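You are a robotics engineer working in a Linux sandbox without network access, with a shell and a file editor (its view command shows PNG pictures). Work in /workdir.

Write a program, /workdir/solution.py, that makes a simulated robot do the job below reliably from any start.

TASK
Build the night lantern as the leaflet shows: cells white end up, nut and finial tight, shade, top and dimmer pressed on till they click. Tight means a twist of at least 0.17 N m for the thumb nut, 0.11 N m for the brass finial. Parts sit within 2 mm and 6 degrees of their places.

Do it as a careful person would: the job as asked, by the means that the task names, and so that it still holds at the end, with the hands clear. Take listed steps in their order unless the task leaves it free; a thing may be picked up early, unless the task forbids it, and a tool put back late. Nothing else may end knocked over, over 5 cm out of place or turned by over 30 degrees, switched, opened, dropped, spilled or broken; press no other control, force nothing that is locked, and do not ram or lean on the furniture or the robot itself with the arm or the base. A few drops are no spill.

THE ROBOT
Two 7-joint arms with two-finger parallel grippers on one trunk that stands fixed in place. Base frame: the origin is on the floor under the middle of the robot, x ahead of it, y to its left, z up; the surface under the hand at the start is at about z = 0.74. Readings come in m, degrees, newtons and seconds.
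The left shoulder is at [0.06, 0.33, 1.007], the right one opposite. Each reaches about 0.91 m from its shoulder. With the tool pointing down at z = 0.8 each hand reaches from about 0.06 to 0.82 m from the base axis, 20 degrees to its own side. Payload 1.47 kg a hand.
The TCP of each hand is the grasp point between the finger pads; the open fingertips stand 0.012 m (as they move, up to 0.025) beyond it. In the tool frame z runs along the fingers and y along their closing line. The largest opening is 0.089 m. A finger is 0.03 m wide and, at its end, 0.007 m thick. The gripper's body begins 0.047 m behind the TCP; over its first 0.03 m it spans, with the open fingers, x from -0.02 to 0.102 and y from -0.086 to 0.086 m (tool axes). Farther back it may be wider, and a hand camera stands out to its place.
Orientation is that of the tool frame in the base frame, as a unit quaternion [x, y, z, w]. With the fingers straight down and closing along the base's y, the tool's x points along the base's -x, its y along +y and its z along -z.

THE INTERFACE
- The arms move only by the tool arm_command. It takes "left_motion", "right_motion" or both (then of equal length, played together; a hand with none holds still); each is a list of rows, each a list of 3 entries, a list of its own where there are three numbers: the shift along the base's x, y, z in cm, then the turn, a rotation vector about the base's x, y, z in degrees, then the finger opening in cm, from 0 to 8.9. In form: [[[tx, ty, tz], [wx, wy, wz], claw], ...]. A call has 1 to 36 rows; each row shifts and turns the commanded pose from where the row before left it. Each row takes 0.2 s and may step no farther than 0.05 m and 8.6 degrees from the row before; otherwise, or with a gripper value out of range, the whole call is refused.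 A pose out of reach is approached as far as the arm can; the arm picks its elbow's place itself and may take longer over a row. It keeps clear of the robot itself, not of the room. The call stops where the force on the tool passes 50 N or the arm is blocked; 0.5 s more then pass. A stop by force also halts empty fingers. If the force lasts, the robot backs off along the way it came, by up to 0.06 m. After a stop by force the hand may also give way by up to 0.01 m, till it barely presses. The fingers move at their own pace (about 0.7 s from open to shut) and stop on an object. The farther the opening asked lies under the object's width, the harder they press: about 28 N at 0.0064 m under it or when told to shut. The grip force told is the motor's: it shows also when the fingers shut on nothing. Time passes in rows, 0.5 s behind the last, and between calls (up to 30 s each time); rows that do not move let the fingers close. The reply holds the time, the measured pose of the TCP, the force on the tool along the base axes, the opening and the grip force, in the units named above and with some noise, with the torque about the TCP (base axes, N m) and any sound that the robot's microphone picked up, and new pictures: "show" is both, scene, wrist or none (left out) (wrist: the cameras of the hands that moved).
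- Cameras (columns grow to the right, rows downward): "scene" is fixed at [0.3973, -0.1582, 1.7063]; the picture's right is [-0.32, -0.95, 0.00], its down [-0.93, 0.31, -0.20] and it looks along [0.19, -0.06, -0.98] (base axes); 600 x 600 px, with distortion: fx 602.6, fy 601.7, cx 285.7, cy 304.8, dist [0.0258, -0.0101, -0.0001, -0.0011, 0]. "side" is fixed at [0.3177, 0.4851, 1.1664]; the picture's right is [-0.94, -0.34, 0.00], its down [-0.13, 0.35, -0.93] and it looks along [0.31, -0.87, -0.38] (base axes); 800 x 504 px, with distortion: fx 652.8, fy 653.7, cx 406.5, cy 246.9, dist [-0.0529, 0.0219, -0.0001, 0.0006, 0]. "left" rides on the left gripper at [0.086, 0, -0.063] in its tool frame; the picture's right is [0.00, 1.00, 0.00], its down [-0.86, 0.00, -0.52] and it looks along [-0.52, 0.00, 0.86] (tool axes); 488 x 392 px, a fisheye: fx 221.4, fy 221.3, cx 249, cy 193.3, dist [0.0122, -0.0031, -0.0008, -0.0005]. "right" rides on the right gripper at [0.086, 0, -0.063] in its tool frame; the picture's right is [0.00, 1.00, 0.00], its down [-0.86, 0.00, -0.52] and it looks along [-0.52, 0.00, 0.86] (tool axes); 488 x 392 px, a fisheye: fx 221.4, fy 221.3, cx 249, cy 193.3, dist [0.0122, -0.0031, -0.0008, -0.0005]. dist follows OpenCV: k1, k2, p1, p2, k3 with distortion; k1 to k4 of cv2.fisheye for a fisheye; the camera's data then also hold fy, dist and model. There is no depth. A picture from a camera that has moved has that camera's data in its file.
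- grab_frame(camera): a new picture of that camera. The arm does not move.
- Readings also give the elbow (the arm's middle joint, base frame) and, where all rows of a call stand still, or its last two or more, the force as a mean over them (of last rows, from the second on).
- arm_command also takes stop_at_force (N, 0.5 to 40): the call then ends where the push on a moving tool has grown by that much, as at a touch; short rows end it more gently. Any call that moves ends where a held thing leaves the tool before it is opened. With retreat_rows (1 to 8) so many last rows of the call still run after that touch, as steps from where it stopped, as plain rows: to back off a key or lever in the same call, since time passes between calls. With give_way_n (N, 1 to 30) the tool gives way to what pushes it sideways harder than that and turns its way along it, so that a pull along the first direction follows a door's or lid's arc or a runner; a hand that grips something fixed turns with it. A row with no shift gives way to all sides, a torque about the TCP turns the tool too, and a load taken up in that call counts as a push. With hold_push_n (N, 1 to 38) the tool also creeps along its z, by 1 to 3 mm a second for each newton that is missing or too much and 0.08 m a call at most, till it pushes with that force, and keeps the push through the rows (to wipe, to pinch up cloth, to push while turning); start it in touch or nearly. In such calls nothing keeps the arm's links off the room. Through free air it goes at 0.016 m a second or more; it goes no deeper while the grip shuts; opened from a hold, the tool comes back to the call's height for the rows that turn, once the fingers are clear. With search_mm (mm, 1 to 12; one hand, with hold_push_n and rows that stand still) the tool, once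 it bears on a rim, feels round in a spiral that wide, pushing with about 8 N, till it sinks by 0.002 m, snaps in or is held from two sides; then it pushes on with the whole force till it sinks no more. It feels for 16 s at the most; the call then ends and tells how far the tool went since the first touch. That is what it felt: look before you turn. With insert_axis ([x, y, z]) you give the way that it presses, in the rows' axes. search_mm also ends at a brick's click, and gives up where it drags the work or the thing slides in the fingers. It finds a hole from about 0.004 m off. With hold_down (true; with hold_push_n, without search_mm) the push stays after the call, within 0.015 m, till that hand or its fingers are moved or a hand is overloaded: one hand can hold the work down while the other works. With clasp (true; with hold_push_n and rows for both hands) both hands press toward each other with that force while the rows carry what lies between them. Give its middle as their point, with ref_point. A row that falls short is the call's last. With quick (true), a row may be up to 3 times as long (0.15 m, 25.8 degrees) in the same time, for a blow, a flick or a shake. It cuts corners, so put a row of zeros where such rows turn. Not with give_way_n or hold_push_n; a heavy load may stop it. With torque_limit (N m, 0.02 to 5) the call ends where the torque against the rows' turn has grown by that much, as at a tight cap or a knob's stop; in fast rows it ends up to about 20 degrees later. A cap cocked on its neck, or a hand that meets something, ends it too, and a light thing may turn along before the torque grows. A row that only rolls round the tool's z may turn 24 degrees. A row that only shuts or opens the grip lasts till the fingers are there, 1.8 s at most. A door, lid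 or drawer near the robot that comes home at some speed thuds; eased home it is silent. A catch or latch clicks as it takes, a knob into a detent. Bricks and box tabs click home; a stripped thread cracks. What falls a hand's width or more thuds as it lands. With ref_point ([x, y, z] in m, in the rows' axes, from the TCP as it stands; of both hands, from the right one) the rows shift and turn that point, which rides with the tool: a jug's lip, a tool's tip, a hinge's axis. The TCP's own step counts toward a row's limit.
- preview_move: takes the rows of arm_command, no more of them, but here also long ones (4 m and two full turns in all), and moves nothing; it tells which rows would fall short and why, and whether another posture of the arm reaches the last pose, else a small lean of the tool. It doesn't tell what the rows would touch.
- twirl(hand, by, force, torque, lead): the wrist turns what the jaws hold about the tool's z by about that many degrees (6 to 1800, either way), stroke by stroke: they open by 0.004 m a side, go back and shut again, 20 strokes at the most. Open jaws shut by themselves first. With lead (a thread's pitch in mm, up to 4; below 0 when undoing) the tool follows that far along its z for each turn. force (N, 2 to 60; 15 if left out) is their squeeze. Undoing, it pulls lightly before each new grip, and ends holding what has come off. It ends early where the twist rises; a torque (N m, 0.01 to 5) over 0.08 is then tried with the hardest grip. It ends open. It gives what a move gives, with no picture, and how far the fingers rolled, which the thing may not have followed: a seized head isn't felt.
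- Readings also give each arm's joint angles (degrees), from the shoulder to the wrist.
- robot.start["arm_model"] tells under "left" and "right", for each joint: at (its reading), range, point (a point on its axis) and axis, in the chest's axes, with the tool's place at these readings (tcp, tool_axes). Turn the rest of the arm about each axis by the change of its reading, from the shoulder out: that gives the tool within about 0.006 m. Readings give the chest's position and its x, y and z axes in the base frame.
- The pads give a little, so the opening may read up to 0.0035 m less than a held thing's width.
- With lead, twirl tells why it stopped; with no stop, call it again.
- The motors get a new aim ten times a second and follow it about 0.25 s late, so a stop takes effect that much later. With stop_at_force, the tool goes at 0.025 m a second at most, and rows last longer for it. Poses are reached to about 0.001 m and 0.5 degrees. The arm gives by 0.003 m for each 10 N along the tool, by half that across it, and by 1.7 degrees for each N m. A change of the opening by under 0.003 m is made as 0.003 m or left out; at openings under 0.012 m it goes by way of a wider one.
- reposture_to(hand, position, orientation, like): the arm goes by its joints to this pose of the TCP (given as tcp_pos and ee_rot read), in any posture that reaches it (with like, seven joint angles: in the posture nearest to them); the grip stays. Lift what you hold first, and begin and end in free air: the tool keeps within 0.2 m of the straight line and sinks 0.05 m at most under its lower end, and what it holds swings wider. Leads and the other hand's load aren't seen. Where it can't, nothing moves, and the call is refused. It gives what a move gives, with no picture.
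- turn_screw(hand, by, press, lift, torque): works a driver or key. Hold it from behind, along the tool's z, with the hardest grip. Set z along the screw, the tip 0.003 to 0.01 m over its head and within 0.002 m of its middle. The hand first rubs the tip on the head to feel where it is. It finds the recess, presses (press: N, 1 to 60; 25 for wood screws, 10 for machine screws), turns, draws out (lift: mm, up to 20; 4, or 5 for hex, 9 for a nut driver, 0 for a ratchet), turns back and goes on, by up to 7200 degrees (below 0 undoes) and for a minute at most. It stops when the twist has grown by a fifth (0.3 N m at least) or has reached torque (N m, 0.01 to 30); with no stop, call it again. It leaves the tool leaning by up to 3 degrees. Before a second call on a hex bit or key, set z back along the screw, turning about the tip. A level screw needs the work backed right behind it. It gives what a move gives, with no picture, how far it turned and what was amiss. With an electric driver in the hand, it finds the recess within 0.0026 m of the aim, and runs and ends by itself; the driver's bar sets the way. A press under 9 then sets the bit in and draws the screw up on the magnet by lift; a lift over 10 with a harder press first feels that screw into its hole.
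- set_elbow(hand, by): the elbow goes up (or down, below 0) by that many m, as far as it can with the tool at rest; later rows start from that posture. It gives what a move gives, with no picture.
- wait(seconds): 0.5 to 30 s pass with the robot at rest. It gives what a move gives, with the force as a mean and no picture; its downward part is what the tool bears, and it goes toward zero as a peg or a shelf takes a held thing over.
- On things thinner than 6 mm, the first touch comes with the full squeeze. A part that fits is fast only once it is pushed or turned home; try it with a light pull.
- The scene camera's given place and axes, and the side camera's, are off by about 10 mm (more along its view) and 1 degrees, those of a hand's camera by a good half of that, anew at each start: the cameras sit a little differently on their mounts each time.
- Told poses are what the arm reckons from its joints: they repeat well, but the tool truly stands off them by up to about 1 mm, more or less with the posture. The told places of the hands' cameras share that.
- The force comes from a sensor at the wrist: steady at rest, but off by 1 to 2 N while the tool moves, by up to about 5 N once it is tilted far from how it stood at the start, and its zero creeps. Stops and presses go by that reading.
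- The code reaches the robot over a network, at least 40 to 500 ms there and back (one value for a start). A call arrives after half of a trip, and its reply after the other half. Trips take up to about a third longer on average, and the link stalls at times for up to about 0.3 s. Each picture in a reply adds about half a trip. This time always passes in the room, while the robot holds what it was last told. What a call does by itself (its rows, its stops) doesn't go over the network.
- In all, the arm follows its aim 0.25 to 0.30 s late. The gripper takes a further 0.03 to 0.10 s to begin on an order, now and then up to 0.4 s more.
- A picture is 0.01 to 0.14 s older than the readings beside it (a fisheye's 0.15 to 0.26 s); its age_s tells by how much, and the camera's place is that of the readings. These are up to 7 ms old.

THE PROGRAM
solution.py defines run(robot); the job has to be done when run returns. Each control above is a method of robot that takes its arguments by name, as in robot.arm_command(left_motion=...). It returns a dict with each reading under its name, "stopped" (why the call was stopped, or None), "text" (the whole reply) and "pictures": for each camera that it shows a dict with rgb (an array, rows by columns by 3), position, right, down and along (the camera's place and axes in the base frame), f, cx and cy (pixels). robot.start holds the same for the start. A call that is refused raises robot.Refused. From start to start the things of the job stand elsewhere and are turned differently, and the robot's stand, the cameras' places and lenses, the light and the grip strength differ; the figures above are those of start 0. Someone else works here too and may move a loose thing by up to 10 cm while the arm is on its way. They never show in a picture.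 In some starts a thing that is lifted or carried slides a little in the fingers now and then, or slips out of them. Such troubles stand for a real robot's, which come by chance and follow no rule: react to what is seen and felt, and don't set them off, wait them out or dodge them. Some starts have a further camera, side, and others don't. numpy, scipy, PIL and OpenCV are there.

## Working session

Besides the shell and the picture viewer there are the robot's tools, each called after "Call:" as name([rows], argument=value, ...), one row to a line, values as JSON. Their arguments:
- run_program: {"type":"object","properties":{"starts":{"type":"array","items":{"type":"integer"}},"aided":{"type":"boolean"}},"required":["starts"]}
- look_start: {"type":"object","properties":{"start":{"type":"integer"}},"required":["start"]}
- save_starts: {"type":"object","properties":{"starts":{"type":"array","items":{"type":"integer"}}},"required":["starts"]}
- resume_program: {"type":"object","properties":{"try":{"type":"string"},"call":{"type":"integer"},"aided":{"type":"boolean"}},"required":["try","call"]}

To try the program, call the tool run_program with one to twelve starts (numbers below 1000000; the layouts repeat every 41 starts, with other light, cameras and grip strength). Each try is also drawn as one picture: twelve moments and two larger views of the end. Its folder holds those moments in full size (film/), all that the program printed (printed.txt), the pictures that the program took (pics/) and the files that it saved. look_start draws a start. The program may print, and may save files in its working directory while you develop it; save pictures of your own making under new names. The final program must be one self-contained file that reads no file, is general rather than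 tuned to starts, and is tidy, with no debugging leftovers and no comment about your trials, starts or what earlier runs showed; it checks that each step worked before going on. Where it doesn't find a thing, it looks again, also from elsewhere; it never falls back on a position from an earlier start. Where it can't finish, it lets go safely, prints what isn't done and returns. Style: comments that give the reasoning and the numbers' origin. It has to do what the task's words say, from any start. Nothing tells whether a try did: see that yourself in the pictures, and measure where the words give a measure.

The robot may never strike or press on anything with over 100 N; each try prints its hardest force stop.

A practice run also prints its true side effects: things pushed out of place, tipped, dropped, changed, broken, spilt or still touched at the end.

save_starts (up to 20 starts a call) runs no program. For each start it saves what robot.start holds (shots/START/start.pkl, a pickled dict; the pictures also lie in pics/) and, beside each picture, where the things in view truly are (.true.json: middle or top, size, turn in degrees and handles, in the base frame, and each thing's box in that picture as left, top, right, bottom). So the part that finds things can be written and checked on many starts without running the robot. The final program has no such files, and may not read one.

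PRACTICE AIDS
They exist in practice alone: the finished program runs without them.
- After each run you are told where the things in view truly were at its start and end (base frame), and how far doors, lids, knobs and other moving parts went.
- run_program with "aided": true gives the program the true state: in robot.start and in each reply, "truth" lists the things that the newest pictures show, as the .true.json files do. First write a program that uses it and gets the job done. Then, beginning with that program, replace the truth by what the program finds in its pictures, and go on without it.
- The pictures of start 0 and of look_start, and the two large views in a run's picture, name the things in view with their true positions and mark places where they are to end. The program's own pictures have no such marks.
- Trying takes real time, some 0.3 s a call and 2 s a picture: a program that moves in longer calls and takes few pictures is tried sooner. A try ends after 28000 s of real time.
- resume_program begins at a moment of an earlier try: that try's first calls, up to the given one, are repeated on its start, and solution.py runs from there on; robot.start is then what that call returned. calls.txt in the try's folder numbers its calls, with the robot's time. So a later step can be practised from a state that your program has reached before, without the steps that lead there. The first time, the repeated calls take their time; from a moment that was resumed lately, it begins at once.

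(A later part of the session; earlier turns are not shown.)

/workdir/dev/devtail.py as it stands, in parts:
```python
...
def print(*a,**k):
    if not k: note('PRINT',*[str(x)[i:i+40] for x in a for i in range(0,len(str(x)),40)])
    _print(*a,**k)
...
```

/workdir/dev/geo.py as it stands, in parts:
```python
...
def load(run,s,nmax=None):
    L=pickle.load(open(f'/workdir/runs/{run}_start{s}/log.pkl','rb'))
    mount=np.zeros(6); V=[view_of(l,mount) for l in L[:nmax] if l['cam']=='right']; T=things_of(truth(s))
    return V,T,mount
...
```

```bash
cd /workdir; ls runs | grep 024; grep -n -A400 "MOUNT nut" runs/024_start50/notes.txt | cut -c1-140 | head -170
```

```text
024_start15
024_start44
024_start45
024_start48
024_start50
024_start51
024_start53
024_start64
024_start67
024_start68
024_start70
024_start8
66:183 400 MOUNT nut
67-188 412 sight nut [-0.02 -0.01] 0.27
68-191 421 grip nut -105 0 24.0
69-194 430 sight foot [0.51 0.56] 0.45
70-196 433 shift nut -0.82 [0.24, 0.24]
71-199 440 peck 0 0 [ 0.14 -0.02 -4.1 ] [-3.   0.4  3.5]
72-203 448 pull 0.1 82.4 [-0.8 -2.6 -5.4]
73-208 458 grip nut 150 0 23.2
74-209 462 stroke 314.67 314.67 81.2 [-0.04, -0.09, 0.01] None
75-215 474 grip nut 150 0 23.2
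76-216 478 stroke 314.81 629.48 80.23 [0.01, -0.09, 0.01] None
77-222 491 grip nut 150 0 23.2
78-223 495 stroke 315.16 944.65 79.35 [-0.06, -0.04, 0.01] None
79-228 504 grip nut 150 0 23.2
80-229 510 stroke 314.92 1259.57 78.38 [0.03, -0.02, 0.0] None
81-235 521 grip nut 150 0 23.2
82-236 526 stroke 315.03 1574.6 77.5 [0.01, -0.07, 0.0] None
83-242 538 grip nut 150 0 23.2
84-243 544 stroke 314.93 1889.52 76.73 [0.0, -0.2, 0.02] None
85-249 555 grip nut 150 0 23.2
86-250 558 stroke 114.24 2003.76 76.55 [-0.01, -0.1, -0.07] stopped in row 7 (right hand): the torqu
87-255 566 grip nut 126 0 23.2
88-256 567 twist 0.09 23.2 76.9 [ 0.6 -0.1  3.1]
89-257 569 twist 0.14 23.2 76.9 [-2.   0.3  5.3]
90-258 570 twist 0.13 23.2 76.9 [-0.5  0.3  2.8]
91-259 572 twist 0.15 23.2 76.8 [ 1.1 -0.4  0. ]
92-260 574 twist 0.22 23.2 76.8 [-2.8 -0.4  3.2]
93-261 575 twist 0.23 23.2 76.8 [-2.9 -0.6  3.8]
94-262 576 twist 0.29 23.2 76.8 [-1.6 -0.1  3. ]
95-265 581 MOUNT filter
96-268 587 sight filter [-0.99 -0.16] 0.46
97-271 597 grip filter 105 0 36.5
98-274 601 sight foot [-0.3   0.08] 0.46
99-274 601 guide [ 0.15 -0.31] [ 0.15 -0.31] 0.34
100-277 606 shift filter -0.59 [0.32, 0.32]
101-279 612 peck 0 0 [-0.03  0.43 -4.9 ] [-0.8  0.  -0.5]
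102-280 614 lowered -0.3 [-0.7  0.1 -0.2]
103-283 618 shift filter -0.36 [0.31, 0.31]
104-283 618 MOUNT shade
105-287 630 sight shade [-0.53 -0.25] 0.52
106-290 638 grip shade -165 0 48.8
107-293 643 sight foot [ 0.14 -0.7 ] 0.39
108-293 643 guide [-0.24  0.14] [-0.08 -0.17] 0.34
109-296 648 shift shade -0.42 [0.38, 0.38]
110-299 656 peck 0 0 [ 0.64  0.55 -4.2 ] [-2.3 -0.2  4.9]
111-300 658 press 12 0.9 [-4.   0.  11.9] 1
112-301 690 press 18 -0.4 [-7.8  1.6 17.6] 2
113-304 696 MOUNT top
114-309 706 sight top [-0.31  0.11] 0.45
115-313 719 grip top 75 15 50.0
116-318 734 bare 1009 0
117-319 735 shift top -0.83 [0.23, 0.26]
118-323 745 set down top -14.87 0.2 -0.1
119-327 752 sight top [-0.7  -0.43] 0.51
120-330 760 grip top 165 0 50.0
121-335 778 sight foot [0.4  0.13] 0.38
122-335 778 guide [ 0.03 -0.08] [-0.04 -0.25] 0.43
123-337 782 shift top -0.56 [0.27, 0.27]
124-340 789 peck 0 0 [ 0.22  0.56 -3.9 ] [-2.1 -0.2  3.9]
125-341 791 press 12 0.8 [-3.7  0.2  8.8] 3
126-344 796 MOUNT finial
127-348 810 sight finial [-0.53 -0.04] 0.47
128-351 818 grip finial 165 0 24.8
129-354 828 sight foot [0.07 0.84] 0.46
130-354 828 guide [ 0.3  -0.37] [ 0.26 -0.62] 0.41
131-356 831 shift finial -0.4 [0.31, 0.31]
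132-359 838 peck 0 0 [-0.22 -0.27 -2.9 ] [-1.9 -0.4  3.4]
133-363 846 pull 0.1 146.4 [ 0.  -0.1 -8.5]
134-368 855 grip finial 150 0 24.8
135-369 860 stroke 315.27 315.27 145.1 [0.06, -0.01, 0.01] None
136-375 873 grip finial 150 0 24.8
137-376 878 stroke 315.15 630.42 144.13 [0.07, -0.02, 0.01] None
138-382 890 grip finial 150 0 24.8
139-383 895 stroke 315.04 945.45 143.25 [-0.01, 0.01, 0.02] None
140-389 908 grip finial 150 0 24.8
141-390 912 stroke 314.92 1260.37 142.47 [0.09, 0.11, 0.01] None
142-396 924 grip finial 150 0 24.8
143-397 928 stroke 314.91 1575.28 141.6 [0.14, 0.02, 0.02] None
144-403 940 grip finial 150 0 24.8
145-404 945 stroke 314.8 1890.08 140.72 [-0.01, -0.17, 0.01] None
146-410 958 grip finial 150 0 24.8
147-411 960 stroke 105.46 1995.54 140.55 [0.08, 0.03, -0.08] stopped in row 6 (right hand): the torqu
148-416 968 grip finial 135 0 24.8
149-417 970 twist 0.07 24.8 141.0 [-1.2 -0.3  2.2]
150-418 971 twist 0.07 24.8 141.0 [-1.4 -0.2  2.3]
151-419 972 twist 0.08 24.8 141.0 [-1.5 -0.6  2. ]
152-420 974 twist 0.09 24.8 140.9 [-1.3 -0.7  2.4]
153-421 975 twist 0.02 24.8 140.9 [-0.8 -1.3  2.4]
154-422 977 twist 0.07 24.8 140.9 [-1.1 -0.4  2.6]
155-423 978 twist 0.08 24.8 140.9 [-0.8 -0.4  0.3]
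156-424 980 twist 0.08 24.8 140.9 [-1.8 -2.4  2. ]
157-425 982 twist 0.08 24.8 140.9 [-1.3 -1.   1.9]
158-426 983 twist 0.08 24.8 140.9 [-2.1 -1.6  2.4]
159-427 985 twist 0.08 24.8 140.9 [-2.1 -1.7  2.6]
160-428 986 twist 0.08 24.8 140.9 [-1.6 -2.   0.2]
161-429 988 twist 0.08 24.8 140.9 [-2.3 -1.4  3.1]
162-430 989 twist 0.08 24.8 140.9 [-1.5 -1.5  2.2]
163-431 991 twist 0.08 24.8 140.8 [-1.5 -1.   2. ]
164-432 992 twist 0.07 24.8 140.9 [-1.1 -1.1  2.1]
165-433 994 twist 0.07 24.8 140.9 [-1.8 -2.6  2.1]
166-434 995 twist 0.07 24.8 140.9 [-1.4 -1.6  2.5]
167-435 997 twist 0.07 24.8 140.9 [-1.1 -0.5  0.2]
168-436 998 twist 0.08 24.8 140.9 [-2.1  0.   2. ]
169-437 1000 twist 0.09 24.8 140.9 [-4.1 -0.3  3.2]
170-438 1001 twist 0.08 24.8 140.9 [-4.  0.  3.]
171-439 1003 twist 0.08 24.8 140.8 [-4.3 -0.1  2.3]
172-440 1004 twist 0.08 24.8 140.8 [-3.8  0.   0.9]
173-441 1006 twist 0.08 24.5 140.8 [-4.3 -0.2  2.9]
174-442 1008 twist 0.09 24.5 140.7 [-3.7  0.5  2.7]
175-443 1009 twist 0.07 24.5 140.6 [-1.3  0.3 -0.1]
176-444 1011 twist 0.09 24.8 140.6 [-3.6  0.3  2.3]
177-445 1012 twist 0.08 24.8 140.6 [-4.   0.4  2.6]
178-446 1014 twist 0.08 24.8 140.6 [-4.   0.4  2.7]
179-452 1024 grip finial 135 0 24.8
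180-453 1025 twist 0.08 24.8 141.0 [-2.3  0.   3.9]
181-454 1027 twist 0.05 24.8 140.9 [-1.1  0.3  2.2]
182-455 1028 twist 0.06 24.8 140.9 [-1.1  0.   2.7]
183-456 1030 twist 0.07 24.8 140.9 [-0.4  0.3  0.1]
184-457 1031 twist 0.07 24.8 140.9 [-1.5  0.1  1.4]
185-458 1033 twist 0.07 24.8 140.9 [-1.7 -0.6  2.3]
186-459 1034 twist 0.06 24.8 140.9 [-2.2 -0.7  2.4]
187-460 1036 twist 0.07 24.8 140.9 [-1.6 -0.4  1.9]
188-461 1037 twist 0.08 24.8 140.9 [-1.3 -0.4  2.4]
189-462 1039 twist 0.06 24.8 140.9 [-1.4 -0.5  2.3]
190-463 1040 twist 0.06 24.8 140.9 [-1.3  0.1  2.3]
191-464 1042 twist 0.08 24.8 140.9 [-0.8 -0.4  2.1]
192-465 1043 twist 0.07 24.8 140.9 [-0.9 -0.1  0. ]
193-466 1045 twist 0.06 24.8 140.8 [-2.3  0.5  4. ]
194-467 1046 twist 0.06 24.8 140.8 [-1.5 -0.3  2.2]
195-468 1048 twist 0.08 24.8 140.8 [-1.4  0.   2.3]
196-469 1049 twist 0.07 24.8 140.8 [-1.1 -0.1  2.5]
197-470 1051 twist 0.08 24.8 140.8 [-1.5 -0.1  2.3]
198-471 1052 twist 0.08 24.8 140.7 [-1.1  0.2  2.7]
199-472 1054 twist 0.07 24.8 140.7 [-1.4  0.6  2.3]
200-473 1055 twist 0.07 24.8 140.7 [-0.9  0.2 -0.3]
201-474 1057 twist 0.08 24.8 140.7 [-2.2 -0.1  4. ]
202-475 1058 twist 0.07 24.8 140.7 [-3.1 -0.3  2.7]
203-476 1060 twist 0.07 24.8 140.7 [-1.3  0.3  2.4]
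204-477 1062 twist 0.08 24.8 140.6 [-1.2  0.   2.4]
205-478 1063 twist 0.07 24.8 140.6 [-3.3  0.2  2.4]
206-479 1065 twist 0.08 24.8 140.6 [-4.2  0.1  2.4]
207-480 1066 twist 0.07 24.8 140.6 [-3.7  0.6  2.4]
208-481 1068 twist 0.08 24.8 140.6 [-4.1  0.5  2.6]
209-482 1069 twist 0.07 24.8 140.6 [-3.2  0.4  2.5]
210-488 1079 grip finial 135 0 24.8
211-489 1081 twist 0.06 24.8 141.0 [-0.6 -1.3  2.1]
212-490 1082 twist 0.05 24.8 141.0 [-0.6 -0.7  2.1]
213-491 1084 twist 0.04 24.8 141.0 [-0.8 -0.4  2.1]
214-492 1085 twist 0.07 24.8 141.0 [-0.9 -0.2  2.1]
215-493 1087 twist 0.07 24.8 140.9 [-1.  -0.2  2.6]
216-494 1088 twist 0.06 24.8 140.9 [-0.9 -0.9  2. ]
217-495 1090 twist 0.06 24.8 140.9 [-1.4 -1.8  2.1]
218-496 1091 twist 0.06 24.8 140.9 [-1.  -1.9  0.5]
219-497 1093 twist 0.07 24.8 140.9 [-1.7 -0.8  1.8]
220-498 1094 twist 0.06 24.8 140.9 [-1.2 -1.6  2.1]
221-499 1096 twist 0.06 24.8 140.9 [-2.1 -2.4  2.3]
222-500 1097 twist 0.07 24.8 140.9 [-2.1 -2.   2. ]
223-501 1098 twist 0.06 24.8 140.8 [-2.4 -2.   2.4]
224-502 1100 twist 0.05 24.8 140.8 [-1.9 -2.2  2.3]
225-503 1102 twist 0.07 24.8 140.7 [-1.5 -1.6  1. ]
226-504 1103 twist 0.07 24.8 140.6 [-4.  -2.   2.8]
227-505 1104 twist 0.08 24.8 140.4 [-3.9 -2.   1.2]
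228-506 1106 twist 0.09 24.8 140.3 [-4.2 -0.9  2.7]
229-507 1107 twist 0.07 24.8 140.19 [-4.2 -0.7  3.1]
230-508 1109 twist 0.07 24.8 140.19 [-3.9 -0.3  1.4]
231-509 1110 twist 0.07 24.8 140.09 [-3.2 -0.8  1.3]
232-510 1112 twist 0.07 24.8 139.99 [-4.  -0.9  2.7]
233-511 1114 twist 0.07 24.8 139.9 [-3.6 -0.2  2.6]
234-512 1115 twist 0.07 24.8 139.89 [-4.5 -0.7  3.4]
235-513 1116 twist 0.07 24.8 139.8 [-3.7 -0.6  0.6]
```

```bash
cd /workdir; ls -la runs/024_start44; tail -12 runs/024_start44/notes.txt; tail -5 runs/024_start44/calls.txt | cut -c1-300; cat runs/024_start44/printed.txt; uptime; free -g
```

```text
total 1116
drwxr-xr-x  4 agent agent    4096 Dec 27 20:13 .
drwxr-xr-x 61 agent agent    4096 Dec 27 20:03 ..
-rw-r--r--  1 agent agent    2864 Jan  1  1970 calls.txt
drwxr-xr-x  2 agent agent    4096 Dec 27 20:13 film
-rw-r--r--  1 agent agent 1008905 Jan  1  1970 film.png
-rw-r--r--  1 agent agent    1321 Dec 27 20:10 notes.txt
drwxr-xr-x  2 agent agent    4096 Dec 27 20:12 pics
-rw-r--r--  1 agent agent      42 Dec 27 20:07 printed.txt
-rw-r--r--  1 agent agent  100475 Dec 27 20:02 solution.py
89 165 MOUNT cell
96 187 examine cell [627.84  38.85 765.1 ] 0.0 0.0 0.29
100 196 sight cell [-0.38 -0.23] 0.45
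103 204 grip cell -150 0 14.5
106 210 sight foot [0.18 0.27] 0.39
109 214 shift cell 1.37 [0.31, 0.29]
111 220 peck 0 0 [-0.3  -0.06 -4.61] [-0.4 -0.4 -0.4]
112 222 lowered 1.29 [-0.4 -0.2  0.3]
115 224 shift cell -0.82 [0.26, 0.26]
115 224 MOUNT barrel
118 229 sight barrel [ 0.83 -0.23] 0.45
121 236 grip barrel -30 0 53.5
120 233.8 s arm_command
121 235.6 s arm_command
122 236.7 s arm_command
123 239.3 s reposture_to
124 241.0 s arm_command
cell: the cell slipped out of the fingers
 22:22:01 up 11:06,  0 users,  load average: 0.00, 0.00, 0.12
               total        used        free      shared  buff/cache   available
Mem:               3           0           3           0           0           3
Swap:              0           0           0
```

```bash
cd /workdir; dmesg 2>/dev/null | tail -5; ls -la runs/024_start{8,48,53,70}; du -sh runs/024*/log.pkl; cat > /tmp/yaw.py <<'E'
import pickle,sys,numpy as np,re
from scipy.spatial.transform import Rotation as Rot
run=sys.argv[1]
st,log=pickle.load(open(f'/workdir/runs/{run}/log.pkl','rb'))
yaw=lambda r: np.degrees(np.arctan2(*Rot.from_quat(r['right_ee_rot']).as_matrix()[[1,0],0]))
notes=[l.split() for l in open(f'/workdir/runs/{run}/notes.txt')]
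tot={}
for w in notes:
    if w[2]=='grip' and w[3] in('plate','shade','top','filter'):
        i=int(w[0])-1; j=i
        while isinstance(log[j][2],str) or log[j][2]['right_gripper_width']<log[i][2]['right_gripper_width']+0.004: j+=1
        tot[w[3]]=tot.get(w[3],0)+yaw(log[j][2])-yaw(log[i][2])
print(run,{k:round((v+180)%360-180) for k,v in tot.items()})
E
for s in 15 45 50 51 67 68; do python3 /tmp/yaw.py 024_start$s; done; python3 /tmp/yaw.py 021_start1
```

```text
runs/024_start48:
total 172
drwxr-xr-x  4 agent agent   4096 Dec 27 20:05 .
drwxr-xr-x 61 agent agent   4096 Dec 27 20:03 ..
drwxr-xr-x  2 agent agent  36864 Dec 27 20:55 .link
-rw-r--r--  1 agent agent   8182 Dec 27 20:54 notes.txt
drwxr-xr-x  2 agent agent  12288 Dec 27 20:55 pics
-rw-r--r--  1 agent agent    210 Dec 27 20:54 printed.txt
-rw-r--r--  1 agent agent 100475 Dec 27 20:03 solution.py

runs/024_start53:
total 168
drwxr-xr-x  4 agent agent   4096 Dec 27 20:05 .
drwxr-xr-x 61 agent agent   4096 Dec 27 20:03 ..
drwxr-xr-x  2 agent agent  36864 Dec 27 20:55 .link
-rw-r--r--  1 agent agent  10991 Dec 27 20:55 notes.txt
drwxr-xr-x  2 agent agent   4096 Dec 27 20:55 pics
-rw-r--r--  1 agent agent     30 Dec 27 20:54 printed.txt
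-rw-r--r--  1 agent agent 100475 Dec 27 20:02 solution.py

runs/024_start70:
total 140
drwxr-xr-x  4 agent agent   4096 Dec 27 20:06 .
drwxr-xr-x 61 agent agent   4096 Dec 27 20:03 ..
drwxr-xr-x  2 agent agent  20480 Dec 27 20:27 .link
-rw-r--r--  1 agent agent   4388 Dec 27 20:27 notes.txt
drwxr-xr-x  2 agent agent   4096 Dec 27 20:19 pics
-rw-r--r--  1 agent agent      0 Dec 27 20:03 printed.txt
-rw-r--r--  1 agent agent 100475 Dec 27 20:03 solution.py

runs/024_start8:
total 144
drwxr-xr-x  4 agent agent   4096 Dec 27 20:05 .
drwxr-xr-x 61 agent agent   4096 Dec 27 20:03 ..
drwxr-xr-x  2 agent agent  20480 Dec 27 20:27 .link
-rw-r--r--  1 agent agent   4780 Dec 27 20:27 notes.txt
drwxr-xr-x  2 agent agent   4096 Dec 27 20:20 pics
-rw-r--r--  1 agent agent      0 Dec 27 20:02 printed.txt
-rw-r--r--  1 agent agent 100475 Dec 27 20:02 solution.py
84M	runs/024_start15/log.pkl
78M	runs/024_start45/log.pkl
72M	runs/024_start50/log.pkl
76M	runs/024_start51/log.pkl
118M	runs/024_start64/log.pkl
69M	runs/024_start67/log.pkl
72M	runs/024_start68/log.pkl
024_start15 {'plate': 0, 'filter': 0, 'shade': 0, 'top': 0}
024_start45 {'plate': 0, 'filter': 0, 'shade': 0, 'top': 0}
024_start50 {'plate': 0, 'filter': 0, 'shade': 0, 'top': 90}
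024_start51 {'plate': 0, 'filter': 0, 'shade': 0, 'top': 0}
024_start67 {'plate': 0, 'filter': 0, 'shade': -15, 'top': 0}
024_start68 {'plate': 0, 'filter': 0, 'shade': 0, 'top': 0}
021_start1 {'plate': 0, 'filter': 0, 'shade': 0, 'top': 0}
```

```bash
cd /workdir; grep -n -A400 "MOUNT top" runs/024_start64/notes.txt | cut -c1-140 | head -70; for s in 15 45 51 64 67 68; do echo "== $s"; grep -B1 -A0 "MOUNT filter" runs/024_start$s/notes.txt | head -1;  awk '/MOUNT nut/{f=1} /MOUNT filter/{f=0} f&&/twist/{printf "%s ",$4}' runs/024_start$s/notes.txt; echo; awk '/MOUNT finial/{f=1} f&&/twist/{n++; if(n<45) printf "%s ",$4}' runs/024_start$s/notes.txt; echo; done
```

```text
135:303 648 MOUNT top
136-307 658 sight top [-0.56  0.26] 0.46
137-310 666 grip top 180 0 49.2
138-313 672 sight foot [-0.21  0.04] 0.46
139-313 672 guide [0.17 0.37] [ 1.11 -0.62] 0.55
140-315 676 shift top -0.51 [0.29, 0.29]
141-317 681 peck 0 0 [ 0.13 -0.36 -4.6 ] [ 0.1 -0.7  0.3]
142-318 684 press 12 -0.3 [-4.3 -1.  10.9] 3
143-321 688 MOUNT finial
144-324 694 sight finial [-0.5   0.28] 0.51
145-327 702 grip finial 180 0 24.8
146-330 711 sight foot [0.45 0.16] 0.45
147-330 711 guide [ 0.01 -0.54] [ 1.12 -1.15] 0.46
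148-332 715 shift finial 0.72 [0.25, 0.25]
149-335 722 peck 0 0 [-0.35 -0.41 -2.9 ] [-0.9 -1.3  4.1]
150-339 730 pull 0.6 147.2 [ 1.4 -2.5 -4.8]
151-344 740 grip finial 135 0 24.8
152-345 744 stroke 314.71 314.71 146.0 [0.01, 0.07, 0.02] None
153-351 756 grip finial 135 0 24.8
154-352 760 stroke 315.32 630.02 144.83 [-0.15, 0.11, 0.02] None
155-358 772 grip finial 135 0 24.8
156-359 776 stroke 315.08 945.1 144.15 [-0.02, 0.09, 0.02] None
157-365 787 grip finial 135 0 24.8
158-366 792 stroke 315.32 1260.42 143.37 [0.04, 0.09, 0.02] None
159-372 804 grip finial 135 0 24.8
160-373 808 stroke 315.2 1575.62 142.2 [-0.03, 0.11, 0.02] None
161-379 819 grip finial 135 0 24.8
162-380 824 stroke 314.82 1890.44 141.52 [-0.03, 0.12, 0.02] None
163-386 836 grip finial 135 0 24.8
164-388 841 press 12 1.25 [-1.4  0.5 10.8] 2
165-389 843 press 18 -1.05 [-2.3  0.5 17.8] 2
166-390 845 press 24 -8.35 [-2.4  1.6 18.8] 2
167-391 848 press 30 -12.65 [-7.3  2.7 30.4] 2
168-403 867 pull 3.7 132.05 [ 0.3  0.3 -0.2]
169-403 867 PRINT finial: it did not click
170-405 870 pull 3.1 135.15 [ 0.2  0.5 -0.3]
171-409 877 bare 437 0
172-410 879 shift finial 0.1 [-0.03, 0.19]
173-413 887 set down finial -0.15 0.21 50.85
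174-424 912 examine finial [ 602.88 -330.58  754.1 ] 0.0 0.0 0.14
175-424 912 MOUNT finial
176-427 928 sight finial [ 2.12 -1.85] 0.08
177-429 936 sight finial [4.16 1.21] -0.04
178-429 936 PRINT finial: the finial is not where it was
179-450 973 survey 0 1 [ -1.67  -4.1    6.87  10.7   -1.44 -14.59]
180-450 973 MOUNT finial
181-457 1005 examine finial [ 197.34 -151.81  751.94] 77.0 -179.25 0.04
182-465 1039 examine finial [ 200.82 -133.47  751.94] 77.0 178.18 0.03
183-465 1039 PRINT finial: the finial is not to be seen
184-481 1087 survey 0 1 [ -1.67  -4.1    6.87  10.7   -1.44 -14.59]
185-481 1087 MOUNT finial
186-508 1156 PRINT finial: the finial is not to be seen
187-527 1196 survey 0 1 [ -1.67  -4.1    6.87  10.7   -1.44 -14.59]
188-527 1196 MOUNT finial
189-534 1225 examine finial [ 197.21 -153.63  751.94] 77.0 179.31 0.05
190-547 1280 examine finial [ 563.67 -389.04  754.1 ] 0.0 0.0 0.0
191-547 1280 PRINT finial: the finial is not to be seen
192-565 1357 survey 0 1 [ -1.67  -4.1    6.87  10.7   -1.44 -14.59]
193-565 1357 MOUNT finial
194-572 1392 examine finial [ 197.94 -157.62  751.94] 77.0 -179.33 0.03
195-579 1423 examine finial [ 198.11 -180.96  751.94] 77.0 -173.25 0.04
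196-589 1466 examine finial [ 561.84 -393.19  754.1 ] 0.0 0.0 0.0
197-589 1466 PRINT finial: the finial is not to be seen
198-609 1517 survey 0 1 [ -1.67  -4.1    6.87  10.7   -1.44 -14.59]
199-609 1517 MOUNT finial
200-616 1551 examine finial [ 198.1  -137.98  751.94] 77.0 -170.5 0.04
201-623 1582 examine finial [ 197.2  -183.56  751.94] 77.0 -178.0 0.04
202-649 1646 PRINT finial: the finial is not to be seen
203-666 1687 survey 0 1 [ -1.67  -4.1    6.87  10.7   -1.44 -14.59]
204-666 1687 MOUNT finial
== 15
328 838 twist 0.27 23.6 76.9 [0.7 0.6 3.4]
0.2 0.25 0.27 
0.06 0.06 0.06 0.07 0.07 0.06 0.07 0.06 0.06 0.06 0.07 0.07 0.06 0.06 0.06 0.06 0.07 0.06 0.06 0.06 0.06 0.06 0.05 0.05 0.06 0.06 0.06 0.06 0.06 0.06 0.08 0.07 0.07 0.07 0.07 0.07 0.07 0.07 0.07 0.06 0.07 0.07 0.07 0.06 
== 45
336 779 twist 0.24 23.7 77.1 [-4.2 -0.3  1.9]
0.07 0.06 0.08 0.07 0.07 0.1 0.08 0.12 0.09 0.09 0.16 0.11 0.1 0.11 0.04 0.12 0.11 0.14 0.14 0.13 0.15 0.15 0.16 0.17 0.13 0.17 0.19 0.2 0.22 0.21 0.18 0.2 0.24 
0.08 0.07 0.07 0.06 0.08 0.07 0.08 0.06 0.08 0.07 0.08 0.08 0.07 0.07 0.07 0.07 0.07 0.07 0.07 0.08 0.07 0.08 0.07 0.07 0.07 0.07 0.08 0.08 0.04 0.08 0.08 0.08 0.07 0.08 0.08 0.08 0.07 0.07 0.08 0.08 0.07 0.08 0.07 0.08 
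== 51
287 601 twist 0.27 23.2 76.7 [0.9 0.  0.5]
0.07 0.06 0.09 0.08 0.09 0.09 0.11 0.09 0.1 0.11 0.12 0.1 0.17 0.13 0.17 0.12 0.2 0.16 0.13 0.16 0.15 0.16 0.18 0.17 0.21 0.27 
0.08 0.07 0.08 0.08 0.08 0.08 0.08 0.08 0.07 0.08 0.08 0.08 0.07 0.08 0.07 0.08 0.08 0.07 0.09 0.08 0.08 0.08 0.07 0.07 0.08 0.08 0.08 0.07 0.08 0.08 0.07 0.07 0.07 0.07 0.07 0.07 0.07 0.07 0.07 0.07 0.07 0.07 0.07 0.07 
== 64
260 525 twist 0.27 23.7 77.0 [-0.7  0.6  2.8]
0.05 0.08 0.07 0.07 0.07 0.08 0.1 0.1 0.1 0.09 0.12 0.1 0.19 0.12 0.12 0.11 0.12 0.14 0.15 0.15 0.16 0.15 0.11 0.22 0.2 0.23 0.17 0.22 0.2 0.22 0.22 0.27 

== 67
274 506 twist 0.26 23.2 76.6 [-3.  -1.5  2.7]
0.08 0.08 0.09 0.12 0.09 0.13 0.09 0.09 0.12 0.11 0.13 0.12 0.15 0.15 0.12 0.13 0.18 0.14 0.17 0.17 0.19 0.17 0.2 0.24 0.26 
0.05 0.06 0.07 0.07 0.06 0.05 0.07 0.07 0.06 0.06 0.06 0.06 0.06 0.07 0.06 0.06 0.07 0.06 0.07 0.06 0.05 0.06 0.06 0.07 0.08 0.06 0.07 0.07 0.05 0.06 0.07 0.07 0.07 0.07 0.09 0.07 0.07 0.07 0.07 0.07 0.07 0.06 0.07 0.07 
== 68
273 493 twist 0.27 23.2 77.0 [-0.6 -1.   2.4]
0.13 0.13 0.14 0.17 0.19 0.22 0.27 
0.07 0.07 0.05 0.06 0.06 0.06 0.05 0.07 0.06 0.06 0.06 0.06 0.06 0.07 0.06 0.07 0.05 0.05 0.06 0.07 0.06 0.06 0.06 0.06 0.06 0.06 0.06 0.07 0.06 0.05 0.07 0.08 0.06 0.08 0.07 0.07 0.07 0.07 0.07 0.08 0.07 0.07 0.07 0.06 
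```

```bash
cd /workdir; cat > /tmp/yaw2.py <<'E'
import pickle,sys,numpy as np,re
from scipy.spatial.transform import Rotation as Rot
T={15:(-19,-9,170,-179),45:(173,-54,-90,-120),50:(-91,72,-88,-101),51:(165,174,-90,-89),64:(155,165,15,13),67:(-74,-106,6,-9),68:(155,-96,33,26)}
yaw=lambda r: np.degrees(np.arctan2(*Rot.from_quat(r['right_ee_rot']).as_matrix()[[1,0],0]))
w180=lambda v:(v+180)%360-180
for s,(n0,n1,f0,f1) in T.items():
    run=f'024_start{s}'
    st,log=pickle.load(open(f'/workdir/runs/{run}/log.pkl','rb'))
    notes=[l.split() for l in open(f'/workdir/runs/{run}/notes.txt')]
    tot=0; first=None; G=[]
    for w in notes:
        if w[2]=='grip' and w[3]=='nut':
            i=int(w[0])-1; j=i
            while isinstance(log[j][2],str) or log[j][1].get('right_motion',[[0,0,0]])[0][2]==0: j+=1
            G.append((round(w180(n0+tot-yaw(log[i][2]))%45),float(w[6])))
            tot+=yaw(log[j][2])-yaw(log[i][2])
    st_=[w for w in notes if w[2]=='stroke']; k=[i for i,w in enumerate(st_) if 'stopped' in w][0]
    print(s,'nut true change - hand',round(w180(n1-n0-tot)),'foot',round(w180(f1-f0)),'stroke total',st_[k][4],G)
    a=int(st_[k][0])
    for i in range(a-1,a+40):
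        n,kw,r=log[i]
        if s in(51,50) : print('   ',i+1,round(yaw(r),1),r['right_moment'],r['right_contact_force'],r['right_gripper_width'],np.round(np.array(r['right_tcp_pos'])*1e3,1),r['heard'])
        if n=='reposture_to': break
E
python3 /tmp/yaw2.py
```

```text
15 nut true change - hand 4 foot 11 stroke total 1995.96 [(41, 24.8), (41, 24.8), (41, 24.8), (41, 24.8), (41, 24.8), (41, 24.8), (41, 24.8), (41, 24.5), (41, 23.2)]
45 nut true change - hand -15 foot -30 stroke total 2003.14 [(23, 23.1), (23, 23.1), (23, 23.1), (23, 23.1), (23, 23.1), (23, 23.1), (23, 23.1), (23, 23.1), (23, 23.1), (23, 23.1)]
50 nut true change - hand -3 foot -13 stroke total 2003.76 [(14, 24.0), (14, 23.2), (14, 23.2), (15, 23.2), (15, 23.2), (15, 23.2), (15, 23.2), (15, 23.2), (15, 23.2)]Traceback (most recent call last):
  File "/tmp/yaw2.py", line 22, in <module>
    if s in(51,50) : print('   ',i+1,round(yaw(r),1),r['right_moment'],r['right_contact_force'],r['right_gripper_width'],np.round(np.array(r['right_tcp_pos'])*1e3,1),r['heard'])
                                                                                                                                                                      ~^^^^^^^^^
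KeyError: 'heard'
```

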